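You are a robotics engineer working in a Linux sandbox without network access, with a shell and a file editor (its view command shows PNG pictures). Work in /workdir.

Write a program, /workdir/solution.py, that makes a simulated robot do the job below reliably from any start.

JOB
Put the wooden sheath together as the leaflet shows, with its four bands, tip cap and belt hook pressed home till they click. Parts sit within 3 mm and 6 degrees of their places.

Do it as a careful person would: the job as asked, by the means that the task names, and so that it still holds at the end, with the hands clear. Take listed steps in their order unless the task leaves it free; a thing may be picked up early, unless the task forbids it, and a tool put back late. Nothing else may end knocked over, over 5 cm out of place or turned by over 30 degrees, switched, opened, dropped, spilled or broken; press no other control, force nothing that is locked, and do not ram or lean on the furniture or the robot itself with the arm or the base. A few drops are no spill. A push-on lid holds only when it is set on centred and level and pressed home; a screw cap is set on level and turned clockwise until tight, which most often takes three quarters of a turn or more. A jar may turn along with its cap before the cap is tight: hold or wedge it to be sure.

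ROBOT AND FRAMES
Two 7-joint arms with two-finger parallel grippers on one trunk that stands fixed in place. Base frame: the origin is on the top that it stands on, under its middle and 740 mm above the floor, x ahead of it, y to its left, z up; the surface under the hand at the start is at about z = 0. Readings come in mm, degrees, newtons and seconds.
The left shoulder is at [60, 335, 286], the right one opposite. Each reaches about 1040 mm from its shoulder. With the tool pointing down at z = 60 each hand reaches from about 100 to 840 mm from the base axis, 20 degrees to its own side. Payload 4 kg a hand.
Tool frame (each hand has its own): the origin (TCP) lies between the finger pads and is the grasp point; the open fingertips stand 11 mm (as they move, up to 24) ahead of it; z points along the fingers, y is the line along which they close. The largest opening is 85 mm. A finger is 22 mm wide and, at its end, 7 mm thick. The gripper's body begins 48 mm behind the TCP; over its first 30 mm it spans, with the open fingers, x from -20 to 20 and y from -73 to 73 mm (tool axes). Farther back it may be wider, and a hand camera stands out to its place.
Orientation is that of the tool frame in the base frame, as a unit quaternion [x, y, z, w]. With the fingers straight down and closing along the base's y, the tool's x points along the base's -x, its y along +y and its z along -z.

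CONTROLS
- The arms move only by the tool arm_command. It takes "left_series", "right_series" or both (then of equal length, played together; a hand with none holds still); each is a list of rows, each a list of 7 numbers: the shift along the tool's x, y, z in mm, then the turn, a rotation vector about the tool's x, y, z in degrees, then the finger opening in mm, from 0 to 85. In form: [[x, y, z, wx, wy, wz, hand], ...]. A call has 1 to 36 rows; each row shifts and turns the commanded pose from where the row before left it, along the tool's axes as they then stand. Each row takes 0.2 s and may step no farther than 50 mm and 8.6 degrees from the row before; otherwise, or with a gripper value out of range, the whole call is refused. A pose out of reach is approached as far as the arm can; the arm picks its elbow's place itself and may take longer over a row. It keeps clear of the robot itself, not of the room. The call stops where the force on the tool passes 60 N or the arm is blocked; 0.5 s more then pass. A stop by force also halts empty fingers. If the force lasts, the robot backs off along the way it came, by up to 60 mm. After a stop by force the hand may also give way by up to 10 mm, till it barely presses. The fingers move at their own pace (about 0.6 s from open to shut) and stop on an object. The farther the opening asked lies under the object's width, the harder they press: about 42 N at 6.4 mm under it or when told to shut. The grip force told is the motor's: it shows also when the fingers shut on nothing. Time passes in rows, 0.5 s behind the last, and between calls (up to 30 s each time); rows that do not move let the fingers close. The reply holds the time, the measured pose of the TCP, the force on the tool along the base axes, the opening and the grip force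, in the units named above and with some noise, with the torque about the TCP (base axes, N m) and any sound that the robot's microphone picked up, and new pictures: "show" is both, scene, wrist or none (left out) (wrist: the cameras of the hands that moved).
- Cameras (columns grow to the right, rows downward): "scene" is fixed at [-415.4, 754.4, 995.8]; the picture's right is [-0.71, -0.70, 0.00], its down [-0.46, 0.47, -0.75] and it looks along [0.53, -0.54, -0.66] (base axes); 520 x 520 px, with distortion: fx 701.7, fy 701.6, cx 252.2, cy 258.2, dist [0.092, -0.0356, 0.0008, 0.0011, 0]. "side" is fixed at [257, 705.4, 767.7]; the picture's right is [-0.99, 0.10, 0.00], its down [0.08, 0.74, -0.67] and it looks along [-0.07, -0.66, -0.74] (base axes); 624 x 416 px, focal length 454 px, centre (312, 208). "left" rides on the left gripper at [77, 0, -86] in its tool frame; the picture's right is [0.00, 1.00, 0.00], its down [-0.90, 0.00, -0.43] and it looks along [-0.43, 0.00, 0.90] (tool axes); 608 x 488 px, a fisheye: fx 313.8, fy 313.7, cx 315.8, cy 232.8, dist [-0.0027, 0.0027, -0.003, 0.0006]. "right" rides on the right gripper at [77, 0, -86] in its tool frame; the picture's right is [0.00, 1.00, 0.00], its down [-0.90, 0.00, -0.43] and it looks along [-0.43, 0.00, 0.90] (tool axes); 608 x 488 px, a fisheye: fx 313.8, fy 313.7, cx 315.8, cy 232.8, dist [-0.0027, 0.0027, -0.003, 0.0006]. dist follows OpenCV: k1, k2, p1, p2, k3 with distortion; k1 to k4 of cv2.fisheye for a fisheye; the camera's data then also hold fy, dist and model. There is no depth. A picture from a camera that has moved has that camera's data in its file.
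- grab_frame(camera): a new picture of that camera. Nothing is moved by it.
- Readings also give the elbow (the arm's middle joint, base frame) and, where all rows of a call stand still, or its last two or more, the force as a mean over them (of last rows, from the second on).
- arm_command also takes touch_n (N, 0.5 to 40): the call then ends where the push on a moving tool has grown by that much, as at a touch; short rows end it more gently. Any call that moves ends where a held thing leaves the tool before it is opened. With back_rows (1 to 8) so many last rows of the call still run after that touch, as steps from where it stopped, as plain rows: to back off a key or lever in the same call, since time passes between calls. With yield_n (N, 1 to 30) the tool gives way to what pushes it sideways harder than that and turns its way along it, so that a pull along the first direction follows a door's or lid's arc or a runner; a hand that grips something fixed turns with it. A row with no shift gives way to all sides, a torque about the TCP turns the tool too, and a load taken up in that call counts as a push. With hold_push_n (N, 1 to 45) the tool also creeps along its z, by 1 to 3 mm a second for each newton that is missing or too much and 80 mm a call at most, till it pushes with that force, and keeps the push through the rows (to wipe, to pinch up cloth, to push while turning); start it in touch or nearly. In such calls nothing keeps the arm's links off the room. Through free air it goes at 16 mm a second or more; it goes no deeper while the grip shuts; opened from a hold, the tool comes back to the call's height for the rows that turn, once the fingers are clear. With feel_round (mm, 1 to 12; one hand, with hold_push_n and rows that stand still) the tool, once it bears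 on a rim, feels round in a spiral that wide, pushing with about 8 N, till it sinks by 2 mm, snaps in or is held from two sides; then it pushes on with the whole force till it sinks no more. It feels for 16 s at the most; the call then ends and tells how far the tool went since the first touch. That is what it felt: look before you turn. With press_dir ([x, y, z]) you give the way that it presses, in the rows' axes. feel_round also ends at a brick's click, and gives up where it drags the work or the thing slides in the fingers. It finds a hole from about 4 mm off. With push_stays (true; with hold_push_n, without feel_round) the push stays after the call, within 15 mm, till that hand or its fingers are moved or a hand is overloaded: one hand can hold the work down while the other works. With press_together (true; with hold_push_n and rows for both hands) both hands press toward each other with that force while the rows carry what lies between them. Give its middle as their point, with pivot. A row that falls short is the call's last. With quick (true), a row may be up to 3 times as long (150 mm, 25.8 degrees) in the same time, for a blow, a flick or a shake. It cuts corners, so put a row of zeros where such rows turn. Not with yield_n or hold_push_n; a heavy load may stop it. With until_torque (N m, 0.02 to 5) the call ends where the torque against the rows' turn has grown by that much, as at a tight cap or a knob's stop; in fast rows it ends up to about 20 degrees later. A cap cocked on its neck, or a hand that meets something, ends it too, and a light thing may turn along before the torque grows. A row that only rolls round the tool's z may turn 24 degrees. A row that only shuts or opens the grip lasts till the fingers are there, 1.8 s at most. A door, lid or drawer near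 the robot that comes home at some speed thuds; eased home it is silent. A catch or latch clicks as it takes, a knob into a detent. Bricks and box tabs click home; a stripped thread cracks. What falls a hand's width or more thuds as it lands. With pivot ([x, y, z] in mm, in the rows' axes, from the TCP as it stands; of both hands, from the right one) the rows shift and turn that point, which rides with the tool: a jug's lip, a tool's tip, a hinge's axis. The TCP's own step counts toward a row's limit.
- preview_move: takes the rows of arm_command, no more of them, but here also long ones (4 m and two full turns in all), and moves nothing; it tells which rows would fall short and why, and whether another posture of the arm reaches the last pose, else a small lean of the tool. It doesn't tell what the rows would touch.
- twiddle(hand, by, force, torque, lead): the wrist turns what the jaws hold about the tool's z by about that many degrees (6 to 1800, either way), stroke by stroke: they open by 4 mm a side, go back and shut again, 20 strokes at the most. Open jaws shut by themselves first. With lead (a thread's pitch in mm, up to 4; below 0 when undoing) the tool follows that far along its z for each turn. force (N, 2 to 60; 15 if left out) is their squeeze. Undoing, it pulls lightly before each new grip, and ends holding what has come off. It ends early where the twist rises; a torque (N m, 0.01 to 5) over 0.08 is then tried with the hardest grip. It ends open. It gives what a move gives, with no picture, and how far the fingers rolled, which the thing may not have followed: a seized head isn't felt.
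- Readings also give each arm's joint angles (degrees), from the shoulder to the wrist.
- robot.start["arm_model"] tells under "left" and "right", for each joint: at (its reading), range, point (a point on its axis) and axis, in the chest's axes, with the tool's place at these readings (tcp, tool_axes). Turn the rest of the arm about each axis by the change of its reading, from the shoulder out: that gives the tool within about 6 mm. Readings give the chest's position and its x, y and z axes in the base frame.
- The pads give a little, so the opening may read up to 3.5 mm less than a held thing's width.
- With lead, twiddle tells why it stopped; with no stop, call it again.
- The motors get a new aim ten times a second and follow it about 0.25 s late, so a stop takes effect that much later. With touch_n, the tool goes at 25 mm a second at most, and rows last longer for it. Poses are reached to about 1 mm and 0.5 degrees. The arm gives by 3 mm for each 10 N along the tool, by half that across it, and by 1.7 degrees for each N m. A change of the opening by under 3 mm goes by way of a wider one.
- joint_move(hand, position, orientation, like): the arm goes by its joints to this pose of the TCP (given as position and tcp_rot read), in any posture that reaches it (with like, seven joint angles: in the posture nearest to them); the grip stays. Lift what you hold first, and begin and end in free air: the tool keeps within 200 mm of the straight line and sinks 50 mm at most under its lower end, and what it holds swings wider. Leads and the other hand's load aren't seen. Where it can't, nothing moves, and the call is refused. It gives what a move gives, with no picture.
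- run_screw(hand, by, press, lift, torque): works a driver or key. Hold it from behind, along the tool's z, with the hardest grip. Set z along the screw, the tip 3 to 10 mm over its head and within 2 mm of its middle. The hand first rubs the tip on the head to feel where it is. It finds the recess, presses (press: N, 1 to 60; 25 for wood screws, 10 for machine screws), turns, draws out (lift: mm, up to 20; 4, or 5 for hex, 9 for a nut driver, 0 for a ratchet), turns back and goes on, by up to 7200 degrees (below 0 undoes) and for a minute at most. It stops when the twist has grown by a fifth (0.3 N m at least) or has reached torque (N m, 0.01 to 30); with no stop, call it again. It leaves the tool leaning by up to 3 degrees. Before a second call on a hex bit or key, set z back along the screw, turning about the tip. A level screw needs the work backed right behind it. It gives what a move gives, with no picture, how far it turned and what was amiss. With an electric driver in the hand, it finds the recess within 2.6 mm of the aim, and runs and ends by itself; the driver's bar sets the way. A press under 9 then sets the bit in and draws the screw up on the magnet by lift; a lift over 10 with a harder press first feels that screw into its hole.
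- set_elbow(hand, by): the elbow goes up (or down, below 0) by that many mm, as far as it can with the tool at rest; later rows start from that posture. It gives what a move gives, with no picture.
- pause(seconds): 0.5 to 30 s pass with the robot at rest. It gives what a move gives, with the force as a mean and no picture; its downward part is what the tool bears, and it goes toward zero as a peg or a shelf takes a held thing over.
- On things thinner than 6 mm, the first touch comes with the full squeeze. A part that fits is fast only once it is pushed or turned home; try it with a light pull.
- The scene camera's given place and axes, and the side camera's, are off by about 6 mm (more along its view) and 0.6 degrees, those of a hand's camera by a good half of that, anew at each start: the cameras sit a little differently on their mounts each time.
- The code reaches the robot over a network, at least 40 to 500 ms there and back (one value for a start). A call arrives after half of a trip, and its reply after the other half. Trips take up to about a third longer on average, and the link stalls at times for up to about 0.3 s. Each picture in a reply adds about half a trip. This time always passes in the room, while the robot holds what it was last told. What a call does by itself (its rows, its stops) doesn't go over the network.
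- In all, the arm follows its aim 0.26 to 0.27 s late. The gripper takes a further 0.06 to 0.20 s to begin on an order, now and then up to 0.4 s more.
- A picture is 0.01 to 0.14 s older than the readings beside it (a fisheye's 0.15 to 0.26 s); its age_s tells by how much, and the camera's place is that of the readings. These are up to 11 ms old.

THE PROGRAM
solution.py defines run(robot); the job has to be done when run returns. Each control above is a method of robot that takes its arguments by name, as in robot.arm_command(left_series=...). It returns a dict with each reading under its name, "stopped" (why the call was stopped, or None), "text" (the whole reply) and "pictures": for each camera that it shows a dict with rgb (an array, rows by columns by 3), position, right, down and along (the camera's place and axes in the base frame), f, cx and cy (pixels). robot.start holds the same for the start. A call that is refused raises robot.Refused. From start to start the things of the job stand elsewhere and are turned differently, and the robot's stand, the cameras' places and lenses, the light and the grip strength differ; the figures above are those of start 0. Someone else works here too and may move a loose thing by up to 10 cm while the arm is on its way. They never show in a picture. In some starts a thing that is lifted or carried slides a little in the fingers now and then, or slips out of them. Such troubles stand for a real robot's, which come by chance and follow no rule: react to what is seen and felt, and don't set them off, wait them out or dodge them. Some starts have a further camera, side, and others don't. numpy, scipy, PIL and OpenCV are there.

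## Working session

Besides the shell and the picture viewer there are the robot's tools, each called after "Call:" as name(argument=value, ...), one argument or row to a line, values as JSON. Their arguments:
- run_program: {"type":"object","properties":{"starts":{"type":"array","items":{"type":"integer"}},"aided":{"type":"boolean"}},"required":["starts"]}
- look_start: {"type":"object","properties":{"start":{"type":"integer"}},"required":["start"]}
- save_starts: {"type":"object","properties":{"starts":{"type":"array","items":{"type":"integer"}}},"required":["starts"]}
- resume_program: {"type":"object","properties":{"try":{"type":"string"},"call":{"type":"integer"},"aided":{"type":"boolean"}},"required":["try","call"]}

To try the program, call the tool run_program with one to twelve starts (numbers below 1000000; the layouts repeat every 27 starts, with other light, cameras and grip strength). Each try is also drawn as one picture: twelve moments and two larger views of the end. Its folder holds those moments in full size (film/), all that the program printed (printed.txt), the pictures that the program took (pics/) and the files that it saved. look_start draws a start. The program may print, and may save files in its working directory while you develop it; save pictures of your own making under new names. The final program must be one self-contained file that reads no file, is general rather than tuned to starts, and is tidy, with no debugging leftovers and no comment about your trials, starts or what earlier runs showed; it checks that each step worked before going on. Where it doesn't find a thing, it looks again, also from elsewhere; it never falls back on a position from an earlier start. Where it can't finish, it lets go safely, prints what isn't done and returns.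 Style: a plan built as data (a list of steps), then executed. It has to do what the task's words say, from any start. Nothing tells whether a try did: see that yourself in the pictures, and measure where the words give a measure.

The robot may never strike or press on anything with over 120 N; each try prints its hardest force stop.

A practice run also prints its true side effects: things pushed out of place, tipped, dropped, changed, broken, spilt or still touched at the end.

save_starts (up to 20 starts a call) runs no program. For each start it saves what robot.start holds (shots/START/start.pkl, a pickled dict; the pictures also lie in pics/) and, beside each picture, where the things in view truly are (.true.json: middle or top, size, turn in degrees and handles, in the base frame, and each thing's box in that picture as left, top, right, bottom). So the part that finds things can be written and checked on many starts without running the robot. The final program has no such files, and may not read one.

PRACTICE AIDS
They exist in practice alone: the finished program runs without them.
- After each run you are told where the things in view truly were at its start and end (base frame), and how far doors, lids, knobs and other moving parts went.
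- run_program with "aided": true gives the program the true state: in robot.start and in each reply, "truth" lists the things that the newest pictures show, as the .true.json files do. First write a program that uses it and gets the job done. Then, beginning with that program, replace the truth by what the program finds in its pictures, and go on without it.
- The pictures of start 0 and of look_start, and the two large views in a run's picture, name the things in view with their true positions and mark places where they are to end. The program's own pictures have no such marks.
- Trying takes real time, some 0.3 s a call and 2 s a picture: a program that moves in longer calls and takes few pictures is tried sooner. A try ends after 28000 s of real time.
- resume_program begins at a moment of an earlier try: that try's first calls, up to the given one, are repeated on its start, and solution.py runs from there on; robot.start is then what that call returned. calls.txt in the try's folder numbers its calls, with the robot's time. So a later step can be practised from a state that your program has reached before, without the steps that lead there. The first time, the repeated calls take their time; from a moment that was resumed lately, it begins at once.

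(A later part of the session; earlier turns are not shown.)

Call:
run_program(
  starts=[154,156,157,158,143,144,146,150,161,14,151,136],
)

```text
start 154: the program ran to its end; ended at 1944 s after 1239 calls; force stops 0; side effects: none; picture: runs/038_start154/film.png
truly, at the start (base frame, mm): sheath back middle [228.0, 26.0, 6.0], turned -105.0 degrees; carved sheath front middle [323.0, 28.0, 9.0], turned -92.0 degrees; sheath peg middle [385.0, 9.0, 8.0], turned 92.0 degrees; sheath peg middle [200.0, 367.0, 8.0], turned -92.0 degrees; sheath peg middle [379.0, 261.0, 8.0], turned 58.0 degrees; sheath peg middle [143.0, 7.0, 8.0], turned 41.0 degrees; brass band middle [377.0, -341.0, 16.0], turned 72.0 degrees; brass band middle [213.0, -195.0, 15.0], turned -100.0 degrees; brass band middle [240.0, -331.0, 14.0], turned -64.0 degrees; brass band middle [295.0, -285.0, 13.0], turned -127.0 degrees; brass tip cap middle [380.0, -413.0, 12.0], turned 62.0 degrees; belt hook middle [143.0, 222.0, 14.0], turned 57.0 degrees; sheath leaflet middle [548.0, -59.0, 133.0], turned -92.0 degrees
truly, at the end (base frame, mm): sheath back middle [160.0, 202.0, 7.0], turned 41.0 degrees; carved sheath front middle [161.0, 202.0, 22.0], turned 125.0 degrees; brass band middle [216.0, 136.0, 16.0], turned 61.0 degrees; brass band middle [179.0, 189.0, 15.0], turned 167.0 degrees; brass band middle [141.0, 242.0, 14.0], turned -156.0 degrees; brass band middle [104.0, 294.0, 13.0], turned -63.0 degrees; brass tip cap middle [68.0, 345.0, 12.0], turned -56.0 degrees; belt hook middle [64.0, 192.0, 9.0], turned 169.0 degrees; sheath leaflet middle [548.0, -59.0, 133.0], turned -92.0 degrees
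slide tip cap on: the tip cap is not where it was
slide tip cap on: the tip cap is not where it was
put the belt hook in: the belt hook did not go in
press band 1 home: the sheath is not where it was
press band 1 home: the right hand found no free way
press band 1 home: the left hand found no free way
press band 1 home: the right hand found no free way
press band 1 home: the right hand found no free way
press band 1 home: the fingers hold 53 mm of the sheath, not 49
press band 1 home: the fingers hold 53 mm of the sheath, not 49
press band 1 home: the right hand found no free way
press band 1 home: the fingers hold 53 mm of the sheath, not 49
press band 1 home the sheath is not where it was ABORT
cpu 66 heard snap@369 snap@439 snap@487 snap@536 snap@685 snap@748 pop, pop@755 pop@812 snap@813 thud@817 pop@913 snap@914 pop@917

start 156: the program ran to its end; ended at 1038 s after 709 calls; force stops 0; side effects: none; picture: runs/038_start156/film.png
truly, at the start (base frame, mm): sheath back middle [225.0, 3.0, 6.0], turned -105.0 degrees; carved sheath front middle [341.0, -28.0, 9.0], turned -84.0 degrees; sheath peg middle [216.0, -42.0, 19.0], turned 131.0 degrees; sheath peg middle [179.0, 359.0, 8.0], turned 143.0 degrees; sheath peg middle [266.0, 235.0, 8.0], turned 1.0 degrees; sheath peg middle [214.0, 40.0, 19.0], turned -159.0 degrees; brass band middle [325.0, -299.0, 16.0], turned 89.0 degrees; brass band middle [160.0, -200.0, 15.0], turned -82.0 degrees; brass band middle [230.0, -353.0, 14.0], turned -120.0 degrees; brass band middle [242.0, -229.0, 13.0], turned -113.0 degrees; brass tip cap middle [138.0, -253.0, 12.0], turned 90.0 degrees; belt hook middle [117.0, -40.0, 14.0], turned -37.0 degrees; sheath leaflet middle [545.0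, 103.0, 133.0], turned -80.0 degrees
truly, at the end (base frame, mm): sheath back middle [361.0, -5.0, 7.0], turned -8.0 degrees; carved sheath front middle [360.0, -4.0, 22.0], turned -90.0 degrees; brass band middle [353.0, 82.0, 16.0], turned -13.0 degrees; brass band middle [353.0, 17.0, 15.0], turned -12.0 degrees; brass band middle [354.0, -48.0, 14.0], turned -174.0 degrees; brass band middle [354.0, -108.0, 13.0], turned -10.0 degrees; brass tip cap middle [355.0, -173.0, 13.0], turned -178.0 degrees; belt hook middle [352.0, 116.0, 37.0], turned -89.0 degrees; sheath leaflet middle [545.0, 103.0, 133.0], turned -80.0 degrees
put the belt hook in: the belt hook is not where it was
The sheath is put together.
cpu 30 heard snap@364 snap@433 snap@506 snap@575 snap@649 snap@701

start 157: the program ran to its end; ended at 1145 s after 736 calls; force stops 0; side effects: none; picture: runs/038_start157/film.png
truly, at the start (base frame, mm): sheath back middle [227.0, 76.0, 6.0], turned -102.0 degrees; carved sheath front middle [336.0, 66.0, 9.0], turned -90.0 degrees; sheath peg middle [111.0, 70.0, 8.0], turned -148.0 degrees; sheath peg middle [208.0, 107.0, 19.0], turned -180.0 degrees; sheath peg middle [163.0, 142.0, 8.0], turned -153.0 degrees; sheath peg middle [397.0, 122.0, 8.0], turned -161.0 degrees; brass band middle [435.0, -249.0, 16.0], turned 106.0 degrees; brass band middle [225.0, -141.0, 15.0], turned -129.0 degrees; brass band middle [263.0, -247.0, 14.0], turned -83.0 degrees; brass band middle [293.0, -202.0, 13.0], turned -121.0 degrees; brass tip cap middle [255.0, -346.0, 12.0], turned 121.0 degrees; belt hook middle [418.0, 361.0, 14.0], turned 65.0 degrees; sheath leaflet middle [542.0, 12.0, 133.0], turned -82.0 degrees
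truly, at the end (base frame, mm): sheath back middle [382.0, -33.0, 7.0], turned -166.0 degrees; carved sheath front middle [383.0, -32.0, 22.0], turned -80.0 degrees; brass band middle [361.0, 51.0, 16.0], turned -164.0 degrees; brass band middle [372.0, -13.0, 15.0], turned 6.0 degrees; brass band middle [382.0, -77.0, 14.0], turned -161.0 degrees; brass band middle [393.0, -136.0, 13.0], turned 6.0 degrees; brass tip cap middle [403.0, -200.0, 13.0], turned 9.0 degrees; belt hook middle [355.0, 85.0, 37.0], turned -80.0 degrees; sheath leaflet middle [542.0, 12.0, 133.0], turned -82.0 degrees
The sheath is put together.
cpu 27 heard snap@427 snap@495 snap@575 snap@627 snap@684 snap@728

start 158: the program ran to its end; ended at 1621 s after 1092 calls; force stops 0; side effects: none; picture: runs/038_start158/film.png
truly, at the start (base frame, mm): sheath back middle [245.0, 113.0, 6.0], turned -99.0 degrees; carved sheath front middle [361.0, 75.0, 9.0], turned -91.0 degrees; sheath peg middle [315.0, 316.0, 8.0], turned -40.0 degrees; sheath peg middle [214.0, 177.0, 19.0], turned 3.0 degrees; sheath peg middle [237.0, 449.0, 8.0], turned 161.0 degrees; sheath peg middle [111.0, 114.0, 8.0], turned -72.0 degrees; brass band middle [392.0, -204.0, 16.0], turned 115.0 degrees; brass band middle [157.0, -44.0, 15.0], turned -68.0 degrees; brass band middle [122.0, -112.0, 14.0], turned -110.0 degrees; brass band middle [415.0, -121.0, 13.0], turned -137.0 degrees; brass tip cap middle [190.0, -269.0, 12.0], turned 89.0 degrees; belt hook middle [163.0, 282.0, 14.0], turned -58.0 degrees; sheath leaflet middle [561.0, 139.0, 133.0], turned -92.0 degrees
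truly, at the end (base frame, mm): sheath back middle [372.0, 132.0, 7.0], turned -139.0 degrees; carved sheath front middle [372.0, 132.0, 22.0], turned -90.0 degrees; brass band middle [365.0, 219.0, 16.0], turned -118.0 degrees; brass band middle [365.0, 154.0, 15.0], turned -163.0 degrees; brass band middle [364.0, 89.0, 14.0], turned -9.0 degrees; brass band middle [364.0, 29.0, 13.0], turned -6.0 degrees; brass tip cap middle [363.0, -36.0, 13.0], turned -132.0 degrees; belt hook middle [366.0, 253.0, 37.0], turned -90.0 degrees; sheath leaflet middle [561.0, 139.0, 133.0], turned -92.0 degrees
lay the front on the pegs: the front met something over its place
slide band 1 on: the band 1 does not sit in the fingers as it should
slide band 2 on: the right arm was stopped on its way
slide band 2 on: the right arm was stopped on its way
put the belt hook in: the belt hook did not come up
The sheath is put together.
cpu 36 heard snap@461 snap@625 snap@693 snap@744 snap@827 pop@828 snap@1024 snap@1085

start 143: the program ran to its end; ended at 1269 s after 785 calls; force stops 0; side effects: none; picture: runs/038_start143/film.png
truly, at the start (base frame, mm): sheath back middle [353.0, -66.0, 6.0], turned -14.0 degrees; carved sheath front middle [388.0, 35.0, 9.0], turned -2.0 degrees; sheath peg middle [193.0, 54.0, 8.0], turned 1.0 degrees; sheath peg middle [253.0, -163.0, 8.0], turned 171.0 degrees; sheath peg middle [161.0, -47.0, 8.0], turned 168.0 degrees; sheath peg middle [389.0, -183.0, 8.0], turned -6.0 degrees; brass band middle [734.0, 76.0, 16.0], turned -139.0 degrees; brass band middle [643.0, -176.0, 15.0], turned 16.0 degrees; brass band middle [726.0, -206.0, 14.0], turned -3.0 degrees; brass band middle [619.0, 19.0, 13.0], turned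 -17.0 degrees; brass tip cap middle [836.0, 4.0, 12.0], turned 154.0 degrees; belt hook middle [57.0, -117.0, 14.0], turned 16.0 degrees; sheath leaflet middle [425.0, 251.0, 133.0], turned 16.0 degrees
truly, at the end (base frame, mm): sheath back middle [451.0, -143.0, 8.0], turned 174.0 degrees; carved sheath front middle [451.0, -144.0, 22.0], turned 80.0 degrees; brass band middle [442.0, -230.0, 16.0], turned 173.0 degrees; brass band middle [454.0, -166.0, 15.0], turned -15.0 degrees; brass band middle [466.0, -102.0, 14.0], turned -31.0 degrees; brass band middle [477.0, -43.0, 13.0], turned 179.0 degrees; brass tip cap middle [489.0, 21.0, 12.0], turned -27.0 degrees; belt hook middle [437.0, -264.0, 37.0], turned 79.0 degrees; sheath leaflet middle [425.0, 251.0, 133.0], turned 16.0 degrees
slide band 3 on: the band 3 is not where it was
The sheath is put together.
cpu 31 heard snap@419 snap@496 snap@588 snap@666 snap@739 snap@777

start 144: the program ran to its end; ended at 1409 s after 993 calls; force stops 0; side effects: none; picture: runs/038_start144/film.png
truly, at the start (base frame, mm): sheath back middle [612.0, 138.0, 6.0], turned 145.0 degrees; carved sheath front middle [675.0, -45.0, 9.0], turned 171.0 degrees; sheath peg middle [728.0, 67.0, 3.0], turned 113.0 degrees; sheath peg middle [851.0, 142.0, 8.0], turned 92.0 degrees; sheath peg middle [725.0, 98.0, 19.0], turned -16.0 degrees; sheath peg middle [870.0, -111.0, 8.0], turned -124.0 degrees; brass band middle [259.0, -19.0, 16.0], turned -7.0 degrees; brass band middle [401.0, 49.0, 15.0], turned 162.0 degrees; brass band middle [264.0, 80.0, 14.0], turned -158.0 degrees; brass band middle [374.0, -81.0, 13.0], turned 145.0 degrees; brass tip cap middle [177.0, 141.0, 12.0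], turned -14.0 degrees; belt hook middle [770.0, 276.0, 14.0], turned 2.0 degrees; sheath leaflet middle [614.0, -245.0, 133.0], turned 180.0 degrees
truly, at the end (base frame, mm): sheath back middle [542.0, 128.0, 7.0], turned -167.0 degrees; carved sheath front middle [542.0, 128.0, 22.0], turned 100.0 degrees; brass band middle [565.0, 44.0, 16.0], turned -167.0 degrees; brass band middle [553.0, 108.0, 15.0], turned 11.0 degrees; brass band middle [542.0, 172.0, 14.0], turned -171.0 degrees; brass band middle [531.0, 231.0, 13.0], turned -83.0 degrees; brass tip cap middle [519.0, 295.0, 12.0], turned -176.0 degrees; belt hook middle [571.0, 11.0, 37.0], turned 100.0 degrees; sheath leaflet middle [614.0, -245.0, 133.0], turned 180.0 degrees
put peg 4 in: no way was found to move the peg
slide band 1 on: the sheath did not come up
lay the front on the pegs: the front met something over its place
slide band 2 on: the left arm was stopped on its way
slide tip cap on: the left arm was stopped on its way
The sheath is put together.
cpu 41 heard snap@576 snap@714 snap@774 snap@838 snap@951 snap@986

start 146: the program ran to its end; ended at 1066 s after 710 calls; force stops 0; side effects: none; picture: runs/038_start146/film.png
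truly, at the start (base frame, mm): sheath back middle [360.0, -88.0, 6.0], turned -18.0 degrees; carved sheath front middle [385.0, 38.0, 9.0], turned -2.0 degrees; sheath peg middle [96.0, 65.0, 8.0], turned 170.0 degrees; sheath peg middle [205.0, -63.0, 19.0], turned 15.0 degrees; sheath peg middle [367.0, -181.0, 8.0], turned -95.0 degrees; sheath peg middle [358.0, -147.0, 8.0], turned 98.0 degrees; brass band middle [739.0, 43.0, 16.0], turned -159.0 degrees; brass band middle [581.0, -185.0, 15.0], turned -17.0 degrees; brass band middle [640.0, -207.0, 14.0], turned -24.0 degrees; brass band middle [587.0, -51.0, 13.0], turned -79.0 degrees; brass tip cap middle [774.0, -42.0, 12.0], turned 156.0 degrees; belt hook middle [350.0, -242.0, 14.0], turned -68.0 degrees; sheath leaflet middle [501.0, 223.0, 133.0], turned -8.0 degrees
truly, at the end (base frame, mm): sheath back middle [416.0, -102.0, 7.0], turned -110.0 degrees; carved sheath front middle [416.0, -102.0, 22.0], turned -91.0 degrees; brass band middle [411.0, -15.0, 16.0], turned -119.0 degrees; brass band middle [409.0, -80.0, 15.0], turned -15.0 degrees; brass band middle [408.0, -145.0, 14.0], turned -174.0 degrees; brass band middle [406.0, -205.0, 13.0], turned -7.0 degrees; brass tip cap middle [405.0, -270.0, 13.0], turned -179.0 degrees; belt hook middle [412.0, 19.0, 37.0], turned -91.0 degrees; sheath leaflet middle [501.0, 223.0, 133.0], turned -8.0 degrees
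The sheath is put together.
cpu 25 heard snap@394 snap@456 snap@518 snap@577 snap@668 snap@701

start 150: the program ran to its end; ended at 1179 s after 788 calls; force stops 0; side effects: none; picture: runs/038_start150/film.png
truly, at the start (base frame, mm): sheath back middle [245.0, -7.0, 6.0], turned -102.0 degrees; carved sheath front middle [347.0, -89.0, 9.0], turned -92.0 degrees; sheath peg middle [139.0, 4.0, 8.0], turned -169.0 degrees; sheath peg middle [380.0, 196.0, 8.0], turned 11.0 degrees; sheath peg middle [117.0, 269.0, 8.0], turned -90.0 degrees; sheath peg middle [410.0, -93.0, 8.0], turned 80.0 degrees; brass band middle [393.0, -383.0, 16.0], turned 130.0 degrees; brass band middle [191.0, -258.0, 15.0], turned -78.0 degrees; brass band middle [150.0, -383.0, 14.0], turned -109.0 degrees; brass band middle [261.0, -237.0, 13.0], turned -148.0 degrees; brass tip cap middle [137.0, -481.0, 12.0], turned 106.0 degrees; belt hook middle [60.0, 85.0, 14.0], turned -149.0 degrees; sheath leaflet middle [567.0, 13.0, 133.0], turned -80.0 degrees
truly, at the end (base frame, mm): sheath back middle [356.0, -41.0, 8.0], turned -48.0 degrees; carved sheath front middle [356.0, -41.0, 22.0], turned -90.0 degrees; brass band middle [348.0, 46.0, 16.0], turned -66.0 degrees; brass band middle [348.0, -19.0, 15.0], turned -150.0 degrees; brass band middle [349.0, -84.0, 14.0], turned -167.0 degrees; brass band middle [349.0, -144.0, 14.0], turned -174.0 degrees; brass tip cap middle [350.0, -209.0, 13.0], turned -155.0 degrees; belt hook middle [348.0, 80.0, 37.0], turned -90.0 degrees; sheath leaflet middle [567.0, 13.0, 133.0], turned -80.0 degrees
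slide band 3 on: the right arm was stopped on its way
slide band 4 on: the band 4 does not sit in the fingers as it should
The sheath is put together.
cpu 29 heard snap@385 snap@460 snap@545 snap@702 snap@752 snap@780

start 161: the program ran to its end; ended at 2163 s after 1384 calls; force stops 0; side effects: none; picture: runs/038_start161/film.png
truly, at the start (base frame, mm): sheath back middle [626.0, 72.0, 6.0], turned 169.0 degrees; carved sheath front middle [558.0, -63.0, 9.0], turned -168.0 degrees; sheath peg middle [715.0, 220.0, 8.0], turned -117.0 degrees; sheath peg middle [650.0, 143.0, 8.0], turned 136.0 degrees; sheath peg middle [684.0, 101.0, 19.0], turned 130.0 degrees; sheath peg middle [666.0, 216.0, 8.0], turned 58.0 degrees; brass band middle [293.0, -21.0, 16.0], turned 10.0 degrees; brass band middle [334.0, 104.0, 15.0], turned -167.0 degrees; brass band middle [263.0, 153.0, 14.0], turned 162.0 degrees; brass band middle [330.0, 38.0, 13.0], turned 133.0 degrees; brass tip cap middle [291.0, -97.0, 12.0], turned -35.0 degrees; belt hook middle [811.0, -26.0, 14.0], turned -4.0 degrees; sheath leaflet middle [593.0, -270.0, 133.0], turned 179.0 degrees
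truly, at the end (base frame, mm): sheath back middle [600.0, 67.0, 7.0], turned -4.0 degrees; carved sheath front middle [600.0, 67.0, 22.0], turned 90.0 degrees; brass band middle [608.0, -20.0, 16.0], turned 176.0 degrees; brass band middle [608.0, 45.0, 15.0], turned -178.0 degrees; brass band middle [608.0, 110.0, 14.0], turned -136.0 degrees; brass band middle [608.0, 170.0, 13.0], turned -2.0 degrees; brass tip cap middle [608.0, 235.0, 12.0], turned -30.0 degrees; belt hook middle [608.0, -54.0, 37.0], turned 90.0 degrees; sheath leaflet middle [593.0, -270.0, 133.0], turned 179.0 degrees
slide band 1 on: the left arm was stopped on its way
slide band 1 on: the left arm was stopped on its way
press band 1 home: the left hand found no free way
slide band 3 on: the left arm was stopped on its way
slide band 3 on: the left arm was stopped on its way
slide band 3 on: the left arm was stopped on its way
The sheath is put together.
cpu 44 heard snap@724 snap@798 snap@1192 snap@1251 snap@1318 snap@1375

start 14: the program ran to its end; ended at 1574 s after 1052 calls; force stops 0; side effects: none; picture: runs/038_start14/film.png
truly, at the start (base frame, mm): sheath back middle [656.0, 57.0, 6.0], turned 178.0 degrees; carved sheath front middle [582.0, -66.0, 9.0], turned 179.0 degrees; sheath peg middle [556.0, 170.0, 8.0], turned 132.0 degrees; sheath peg middle [663.0, 85.0, 19.0], turned -133.0 degrees; sheath peg middle [916.0, 201.0, 8.0], turned 106.0 degrees; sheath peg middle [890.0, 107.0, 8.0], turned 22.0 degrees; brass band middle [409.0, 58.0, 16.0], turned 25.0 degrees; brass band middle [365.0, 179.0, 15.0], turned -172.0 degrees; brass band middle [276.0, 39.0, 14.0], turned 151.0 degrees; brass band middle [361.0, -81.0, 13.0], turned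 132.0 degrees; brass tip cap middle [156.0, 95.0, 12.0], turned -28.0 degrees; belt hook middle [939.0, -61.0, 14.0], turned 131.0 degrees; sheath leaflet middle [577.0, -243.0, 133.0], turned 176.0 degrees
truly, at the end (base frame, mm): sheath back middle [424.0, 197.0, 7.0], turned 15.0 degrees; carved sheath front middle [424.0, 197.0, 22.0], turned -77.0 degrees; brass band middle [397.0, 279.0, 16.0], turned -169.0 degrees; brass band middle [412.0, 216.0, 15.0], turned 13.0 degrees; brass band middle [427.0, 152.0, 14.0], turned -166.0 degrees; brass band middle [440.0, 94.0, 13.0], turned 13.0 degrees; brass tip cap middle [455.0, 31.0, 12.0], turned 42.0 degrees; belt hook middle [389.0, 312.0, 37.0], turned -77.0 degrees
put peg 4 in: the fingers hold 0 mm of the peg, not 6
slide tip cap on: the tip cap did not come up
slide tip cap on: the tip cap is stuck on the sheath
The sheath is put together.
cpu 46 heard snap@466 snap@539 snap@619 snap@678 snap@913 snap@981 pop@1005 snap@1036

start 151: the program ran to its end; ended at 1799 s after 1249 calls; force stops 0; side effects: none; picture: runs/038_start151/film.png
truly, at the start (base frame, mm): sheath back middle [673.0, 76.0, 6.0], turned 166.0 degrees; carved sheath front middle [571.0, -46.0, 9.0], turned 175.0 degrees; sheath peg middle [943.0, 36.0, 8.0], turned 115.0 degrees; sheath peg middle [624.0, 84.0, 19.0], turned 176.0 degrees; sheath peg middle [885.0, -177.0, 8.0], turned 107.0 degrees; sheath peg middle [714.0, 77.0, 19.0], turned -157.0 degrees; brass band middle [278.0, 5.0, 16.0], turned 36.0 degrees; brass band middle [343.0, 62.0, 15.0], turned 166.0 degrees; brass band middle [345.0, 166.0, 14.0], turned 149.0 degrees; brass band middle [348.0, -68.0, 13.0], turned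 142.0 degrees; brass tip cap middle [191.0, 160.0, 12.0], turned -32.0 degrees; belt hook middle [608.0, 37.0, 14.0], turned 164.0 degrees; sheath leaflet middle [510.0, -237.0, 133.0], turned 177.0 degrees
truly, at the end (base frame, mm): sheath back middle [594.0, 87.0, 6.0], turned 132.0 degrees; carved sheath front middle [210.0, -63.0, 9.0], turned 90.0 degrees; sheath peg middle [715.0, 34.0, 14.0], turned -60.0 degrees; sheath peg middle [533.0, 118.0, 12.0], turned 12.0 degrees; sheath peg middle [695.0, 6.0, 12.0], turned 48.0 degrees; sheath peg middle [549.0, 142.0, 12.0], turned 122.0 degrees; brass band middle [278.0, 5.0, 16.0], turned 36.0 degrees; brass band middle [343.0, 62.0, 15.0], turned 166.0 degrees; brass band middle [345.0, 166.0, 14.0], turned 149.0 degrees; brass band middle [348.0, -68.0, 13.0], turned 142.0 degrees; brass tip cap middle [191.0, 160.0, 12.0], turned -32.0 degrees; belt hook middle [607.0, 36.0, 14.0], turned 151.0 degrees; sheath leaflet middle [510.0, -237.0, 133.0], turned 177.0 degrees
slide band 1 on: the left arm was stopped on its way
lay the front on the pegs: a peg does not stand in its hole
lay the front on the pegs: the front did not go in
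lay the front on the pegs: the front did not go in
lay the front on the pegs: the front did not go in
lay the front on the pegs: the front did not go in
lay the front on the pegs: the front is not where it was
lay the front on the pegs: the front did not go in
lay the front on the pegs: the front did not go in
lay the front on the pegs: the front did not go in
Not done: lay the front on the pegs, slide band 1 on, square the halves with band 1, press band 1 home, slide band 2 on, press band 2 home, slide band 3 on, press band 3 home, slide band 4 on, press band 4 home, slide tip cap on, press tip cap home, put the belt hook in, press the belt hook home, check the finished sheath
cpu 62 heard thud@318

start 136: the program ran to its end; ended at 1238 s after 815 calls; force stops 0; side effects: none; picture: runs/038_start136/film.png
truly, at the start (base frame, mm): sheath back middle [626.0, 72.0, 6.0], turned 165.0 degrees; carved sheath front middle [580.0, -32.0, 9.0], turned 175.0 degrees; sheath peg middle [825.0, 47.0, 8.0], turned -152.0 degrees; sheath peg middle [617.0, 131.0, 8.0], turned -155.0 degrees; sheath peg middle [843.0, -71.0, 8.0], turned 103.0 degrees; sheath peg middle [801.0, 271.0, 8.0], turned -99.0 degrees; brass band middle [313.0, -83.0, 16.0], turned 13.0 degrees; brass band middle [389.0, 159.0, 15.0], turned -160.0 degrees; brass band middle [278.0, 33.0, 14.0], turned 173.0 degrees; brass band middle [386.0, 59.0, 13.0], turned 126.0 degrees; brass tip cap middle [170.0, 109.0, 12.0], turned 25.0 degrees; belt hook middle [693.0, 246.0, 14.0], turned -134.0 degrees; sheath leaflet middle [733.0, -240.0, 133.0], turned -170.0 degrees
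truly, at the end (base frame, mm): sheath back middle [403.0, 179.0, 8.0], turned 4.0 degrees; carved sheath front middle [403.0, 179.0, 22.0], turned -79.0 degrees; brass band middle [380.0, 262.0, 16.0], turned 3.0 degrees; brass band middle [392.0, 198.0, 15.0], turned 5.0 degrees; brass band middle [404.0, 135.0, 14.0], turned -165.0 degrees; brass band middle [416.0, 76.0, 13.0], turned -163.0 degrees; brass tip cap middle [428.0, 12.0, 13.0], turned 10.0 degrees; belt hook middle [373.0, 296.0, 37.0], turned -79.0 degrees; sheath leaflet middle [733.0, -240.0, 133.0], turned -170.0 degrees
slide tip cap on: the tip cap is stuck on the sheath
The sheath is put together.
cpu 25 heard snap@399 snap@454 snap@515 snap@576 snap@779 snap@807
```

```bash
cd /workdir; cp -r src dev/src_038; wc -l src/*; ls runs | tail -15
```

```text
    23 src/00_head.py
   111 src/10_geometry.py
   173 src/20_shapes.py
   193 src/30_views.py
   178 src/40_finding.py
   331 src/50_arms.py
    87 src/55_holds.py
   131 src/60_bench.py
   226 src/65_survey.py
   311 src/70_handling.py
   143 src/75_joining.py
   302 src/80_banding.py
   147 src/90_plan.py
  2356 total
037_start131
037_start134
037_start14
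038_start136
038_start14
038_start143
038_start144
038_start146
038_start150
038_start151
038_start154
038_start156
038_start157
038_start158
038_start161
```

```bash
cd /workdir; cat src/00_head.py src/10_geometry.py src/20_shapes.py
```

```text
"""Put the banded sheath together: pegs, front, four bands, tip cap and belt hook.

Lengths are in mm, angles in degrees, forces in N; a pose is a 4 x 4 matrix in the base frame.
The file goes from the bottom up: geometry, the parts' shapes, seeing, the arms, the skills, the plan.
"""
import functools
import itertools
import re
from dataclasses import dataclass, replace

import cv2
import numpy as np
from scipy.optimize import least_squares, linear_sum_assignment
from scipy.spatial import ConvexHull, cKDTree
from scipy.spatial.transform import Rotation


class Trouble(Exception):
    """Something did not go as planned; the step is tried again from a new look."""


class NoWay(Trouble):
    """A hand has no free way to a pose; another pose may do."""
# ---------------------------------------------------------------- geometry

UP = np.array([0.0, 0.0, 1.0])
FINGERS_DOWN = np.diag([-1.0, 1.0, -1.0, 1.0])
WRIST_TO_TCP = 309.5
inverse = np.linalg.inv


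def norm(v):
    return np.linalg.norm(v, axis=-1)


def unit(v):
    return v / np.maximum(norm(v), 1e-9)[..., None]


def dot(a, b):
    return (a * b).sum(-1)


def wrap(angle):
    return (angle + 180) % 360 - 180


def shift(x=0.0, y=0.0, z=0.0):
    pose = np.eye(4)
    pose[:3, 3] = x, y, z
    return pose


def turn(x=0.0, y=0.0, z=0.0):
    """The turn about the origin that has this rotation vector."""
    pose = np.eye(4)
    pose[:3, :3] = Rotation.from_rotvec([x, y, z], degrees=True).as_matrix()
    return pose


def from_six(six):
    return shift(*six[:3]) @ turn(*six[3:])


def to_six(pose):
    return np.r_[pose[:3, 3], Rotation.from_matrix(pose[:3, :3]).as_rotvec(degrees=True)]


def placed(pose, points):
    """Points in the frame of a pose, or of each of a stack of poses, as seen from outside."""
    moved = np.asarray(points, float) @ np.swapaxes(pose[..., :3, :3], -1, -2)
    return moved + (pose[:3, 3] if pose.ndim == 2 else pose[..., None, :3, 3])


def heading(pose):
    return np.degrees(np.arctan2(pose[..., 1, 0], pose[..., 0, 0]))


def pointing(yaw, lean):
    """A tool pointing down. At yaw 0 its camera is on the -x side; a lean above 0 puts the camera underneath."""
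    return turn(z=yaw) @ turn(y=-lean) @ FINGERS_DOWN


def wrist_of(tools):
    return tools[..., :3, 3] - WRIST_TO_TCP * tools[..., :3, 2]


def to_stance(tool):
    """A tool pose as numbers that blend well: the wrist's x and y, the TCP's z, then yaw, pitch and roll."""
    angles = Rotation.from_matrix((tool @ FINGERS_DOWN)[:3, :3]).as_euler("ZYX", degrees=True)
    return np.r_[wrist_of(tool)[:2], tool[2, 3], angles]


def from_stances(stances):
    tools = np.tile(np.eye(4), (len(stances), 1, 1))
    tools[:, :3, :3] = Rotation.from_euler("ZYX", stances[:, 3:], degrees=True).as_matrix() @ FINGERS_DOWN[:3, :3]
    tools[:, :3, 3] = stances[:, :3] + WRIST_TO_TCP * tools[:, :3, 2] * (1, 1, 0)
    return tools


def blend(stances, step, swing):
    """Tool poses along the legs between stances, about step mm and at most swing degrees apart."""
    out = []
    for a, b in zip(stances, stances[1:]):
        length = 12 * norm(np.diff(from_stances(np.linspace(a, b, 13))[:, :3, 3], axis=0)).max()
        count = int(np.ceil(max(length / step, np.abs(b[3:] - a[3:]).sum() / swing, 1e-3)))
        out.append(np.linspace(a, b, count + 1)[1:])
    return from_stances(np.vstack(out))


def corners(low, high):
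    return np.array(list(itertools.product(*zip(low, high))), float)


def box_skin(low, high, gap):
    """Points on the faces of a box, at most gap apart."""
    axes = [np.linspace(a, b, int(np.ceil((b - a) / gap)) + 1) for a, b in zip(low, high)]
    grid = np.stack(np.meshgrid(*axes), -1).reshape(-1, 3)
    return grid[(np.isclose(grid, low) | np.isclose(grid, high)).any(1)]


def thinned(points, gap):
    """The lowest point in each cell of a grid."""
    points = points[np.argsort(points[:, 2])]
    return points[np.unique((points / gap).round(), axis=0, return_index=True)[1]]


def circle(radius, count=12):
    angles = np.linspace(0, 2 * np.pi, count, endpoint=False)
    return radius * np.stack([np.cos(angles), np.sin(angles)], 1)


def prism(outline, bottom, top):
    return np.array([(x, y, z) for x, y in outline for z in (bottom, top)], float)
# ---------------------------------------------------------------- the shapes of the things

class Shape:
    """A body made of convex pieces, with points along their edges.

    Pits are the rims of its holes and rests the ways it can lie, the steadiest first. Twins are the turns that leave it
    fitting the same, looks those that leave it looking the same. If it has a face, that is what shows clear edges.
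    """

    def __init__(self, name, colour, pieces, gap=2.0, pits=(), rests=(np.eye(4),), twins=(np.eye(4),), looks=None, face=None):
        self.name, self.colour, self.pieces, self.pits, self.twins, self.looks = name, colour, pieces, pits, twins, looks or twins
        self.points, self.face = np.vstack(pieces), face or self
        self.middle = (self.points.min(0) + self.points.max(0)) / 2
        self.rests = [shift(z=-placed(rest, self.points - self.middle)[:, 2].min()) @ rest @ shift(*-self.middle) for rest in rests]
        self.planes, self.rims, edges, walked = [], [], [], 0.0
        for hull in map(ConvexHull, pieces):
            rows = []
            for face, k in itertools.product(range(len(hull.simplices)), range(3)):
                normals = hull.equations[[face, hull.neighbors[face, k]], :3]
                if face < hull.neighbors[face, k] and normals[0] @ normals[1] < 0.9999:
                    a, b = hull.points[np.delete(hull.simplices[face], k)]
                    rows += [(a + at * unit(b - a), unit(b - a), *normals) for at in np.arange(-walked % gap, norm(b - a), gap)]
                    walked += norm(b - a)
            self.planes.append(np.unique(hull.equations.round(6), axis=0))
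            self.rims.append(np.vstack([hull.points] + [row[0] for row in rows[::3]]))
            edges += rows
        self.edges, self.skin = np.array(edges), thinned(np.vstack(self.rims), 4 * gap)

    def crossed(self, eye, ends, far=np.inf):
        """Which lines of sight pass through the body before they have gone far times the way to their ends."""
        hit = np.zeros(len(ends), bool)
        for planes in self.planes:
            rate = (ends - eye) @ planes[:, :3].T + 1e-12
            cut = -(planes[:, :3] @ eye + planes[:, 3]) / rate
            hit |= np.where(rate < 0, cut, 0).max(1) < np.where(rate > 0, cut, far).min(1, initial=far)
        return hit

    def outline(self, eye):
        """Points of the outline seen from a place, and at each the way from the body's colour to the other one."""
        points, ways, one, two = self.edges.transpose(1, 0, 2)
        out = unit(np.cross(ways, points - eye))
        out *= np.sign(dot(out, one + two))[:, None]
        keep = dot(one, points - eye) * dot(two, points - eye) < 0
        keep[keep] = ~self.crossed(eye, points[keep] + 0.3 * out[keep])
        points, out = [points[keep]], [out[keep]]
        for rim in self.pits:
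            across = unit(np.cross(np.roll(rim, -1, 0) - np.roll(rim, 1, 0), rim - eye))
            points.append(rim)
            out.append(across * np.sign(dot(across, rim.mean(0) - rim))[:, None])
        return np.vstack(points), np.vstack(out)


class Thing:
    """A shape that lies somewhere or rides on a carrier, which is a hand or another thing."""

    def __init__(self, shape, pose=None):
        self.shape, self.carrier = shape, None
        self.seat = pose            # its pose in the carrier's frame
        self.lost = pose is None
        self.clicked = False        # whether it has been heard to click home on its carrier
        self.home = False           # whether it is known to be home still
        self.pulled = False         # whether that has been tried with a pull
        self.turnings = 0           # how often it was turned round because it did not fit
        self.remedies = 0           # how many were tried because the fingers could not get at it
        self.misses = 0             # how often in a row the fingers failed to get hold of it

    @property
    def pose(self):
        return self.carrier.pose @ self.seat if self.carrier else self.seat

    @pose.setter
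    def pose(self, pose):
        self.seat, self.lost = inverse(self.carrier.pose) @ pose if self.carrier else pose, False

    @property
    def middle(self):
        return placed(self.pose, self.shape.middle)

    def ride(self, carrier):
        pose, self.carrier = self.pose, carrier
        self.pose = pose

    def lose(self):
        """From now on only its last known place is kept, as a hint for the search."""
        self.ride(None)
        self.lost, self.clicked, self.home = True, False, False

    def moves_with(self, other):
        return other in (self, self.carrier) or (isinstance(self.carrier, Thing) and self.carrier.moves_with(other))

    def solids(self):
        return [placed(self.pose, piece) for piece in self.shape.pieces]


def round_pit(x, y, z, radius):
    return np.c_[circle(radius, 16), np.zeros(16)] + (x, y, z)


def square_pit(x, y, z, half_x, half_y):
    steps = np.linspace(-0.75, 0.75, 6)
    rim = [(t, -1) for t in steps] + [(1, t) for t in steps] + [(-t, 1) for t in steps] + [(-1, -t) for t in steps]
    return np.c_[np.multiply(rim, (half_x, half_y)), np.zeros(len(rim))] + (x, y, z)


def rounded(half_width, half_height, radius):
    """The four corner arcs of a rectangle."""
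    angles = np.radians(np.add.outer([0, 90, 180, 270], [0, 30, 60, 90]))
    centres = np.array([(1, 1), (-1, 1), (-1, -1), (1, -1)]) * (half_width - radius, half_height - radius)
    return centres[:, None] + radius * np.stack([np.cos(angles), np.sin(angles)], -1)


def along_x(outline, *xs):
    return np.array([(x, y, z) for y, z in np.reshape(outline, (-1, 2)) for x in xs], float)


def band_pieces(width, height, radius=4.6, wall=0.7, length=14.7):
    outer, inner = rounded(width / 2, height / 2, radius), rounded(width / 2 - wall, height / 2 - wall, radius - wall)
    bends = [np.vstack([outer[k], inner[k, [0, -1]]]) for k in range(4)]
    walls = [np.array([outer[k - 1, -1], inner[k - 1, -1], outer[k, 0], inner[k, 0]]) for k in range(4)]
    return [along_x(outline, -length / 2, length / 2) for outline in bends + walls]


# The sheath's frame: origin in the middle of the mouth's lower edge, x toward the tip, z up.
# Its sections, each by two ends: x, half width, the front's height, and how far along x the rounding goes.
SECTIONS = np.array([[(0, 29.2, 17.6, 0.8), (70, 28.5, 18.4, 0)], [(70, 27.1, 17.3, 0), (135, 26.2, 16.6, 0)],
                     [(135, 24.8, 15.4, 0), (200, 23.7, 14.6, 0)], [(200, 22.2, 13.6, 0), (260, 21, 12.9, 0)],
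                     [(260, 19.6, 11.9, 0), (315, 17.4, 11.1, 0)], [(315, 16.3, 10.1, 0), (335, 13.3, 8.4, -0.55)]])
# The spur's two pieces, by corners: x, y and the way that the rounding goes.
SPUR = [[(0, 20, 0.8, 0), (-7, 41.2, 0.65, -0.2), (-4, 43.7, 0.25, -0.6), (12, 34.2, 0, -1), (12, 20, 0, 0)],
        [(12, 20, 0, 0), (12, 34.2, 0, -1), (29, 28.7, 0, -1), (29, 20, 0, 0)]]
BACK_HEIGHT, SEEN_HEIGHT = 11.0, 10.0       # of the back's inner face: where it is touched, and where it is seen
HOLES = [(35, 20.5), (35, -20.5), (232, 14.8), (232, -14.8)]
SLOT_X, SLOT_Z = 35.2, 18.0


def wood_pieces(bottom, top, radius=0.0):
    """The sheath's outline as convex pieces with rounded upper edges; top(h) is the height where the front's is h."""
    outlines = [[(x, side * w, dx, -side, h) for x, w, h, dx in ends for side in (1, -1)] for ends in SECTIONS]
    pieces = []
    for outline in outlines + [[(*corner, 17.6) for corner in piece] for piece in SPUR]:
        pieces.append(np.array([point for x, y, dx, dy, h in outline for point in [(x, y, bottom)] + [
            (x + a * radius * dx, y + a * radius * dy, top(h) - b * radius) for a, b in ((0, 1), (0.29, 0.29), (1, 0))]]))
    return pieces


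def half_width(x):
    return np.interp(x, *SECTIONS.reshape(-1, 4).T[:2])


BACK = Shape("back", "wood", wood_pieces(0, lambda h: BACK_HEIGHT), face=Shape(
    "inner face", "wood", wood_pieces(SEEN_HEIGHT - 0.1, lambda h: SEEN_HEIGHT), pits=[round_pit(*hole, SEEN_HEIGHT, 3.4) for hole in HOLES]))
FRONT = Shape("front", "wood", wood_pieces(0, lambda h: h, 5), pits=[square_pit(SLOT_X, 0, SLOT_Z, 11.2, 5.5)])
SHEATH = Shape("sheath", "wood", wood_pieces(0, lambda h: h + BACK_HEIGHT, 5), pits=[square_pit(SLOT_X, 0, SLOT_Z + BACK_HEIGHT, 11.2, 5.5)])

HALF_TURNS = [np.eye(4), turn(x=180), turn(y=180), turn(z=180)]
PEG = Shape("peg", "dark", [np.vstack([prism(circle(2.85), -6.6, 6.6), prism(circle(1.7), -7.8, 7.8)])], 0.8,
            rests=[np.eye(4), turn(y=90)], twins=[flip @ turn(z=yaw) for flip in HALF_TURNS[:2] for yaw in range(0, 360, 15)])
BANDS = [Shape(f"band {k + 1}", "brass", band_pieces(*size), 1.5, rests=[np.eye(4), turn(y=90), turn(x=90)], looks=HALF_TURNS)
         for k, size in enumerate([(56.3, 31), (51.7, 29.2), (46.6, 27.6), (41.4, 25.4)])]
CAP_SECTIONS = [(0, 16.6, 11.9), (2.5, 17.4, 11.8), (20, 17.3, 11.2), (27, 15.1, 10.4), (32, 10.3, 8.7), (34.3, 4.7, 4.4)]
CAP = Shape("tip cap", "brass", [np.vstack([along_x(rounded(w, h, min(4.4, 0.8 * h)), x) for x, w, h in CAP_SECTIONS])], 1.2,
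            rests=[np.eye(4), turn(y=-90), turn(x=90), turn(y=90), turn(y=55), turn(y=90) @ turn(z=26)], looks=HALF_TURNS[:2])
# The hook from the side, with half its width: tenon, body and overhang. Its origin is where the tenon meets the body.
HOOK_PARTS = [([(-10.9, 0), (-10.9, -7.6), (-10, -8.6), (10, -8.6), (10.9, -7.6), (10.9, 0)], 4.5),
              ([(-16.5, 0), (16.1, 0), (13.5, 8.7), (9.6, 17.4), (-11.5, 16.2), (-16.8, 11.3)], 8.8),
              ([(13.5, 8.7), (29.7, 9.2), (33, 10.8), (30.1, 13.7), (9.6, 17.4)], 8.8)]
HOOK = Shape("belt hook", "dark", [prism(side, -half, half)[:, [0, 2, 1]] for side, half in HOOK_PARTS], 1.2,
             rests=[np.eye(4), turn(x=90), turn(x=-90), turn(x=180)])

PLATE = Shape("plate", "wood", [corners((-73, -44, 0), (73, 44, 16))] + [prism(circle(7, 6) + (12, y), 16, 22) for y in (-35, 35)], 4,
              pits=[round_pit(x, y, 16, 3.7) for x in (-53, -13) for y in (-20, 20)] + [square_pit(42, 0, 16, 5.5, 11.7)])
LEAFLET = Shape("leaflet", "paper", [along_x([(-96, 0), (-94, 0), (45, 265)], -210, 210)], 8)
LEAFLET_SOLIDS = [corners((-220, -104 + 7.05 * i, 0), (220, 106, 13.25 * (i + 1))) for i in range(20)]
```

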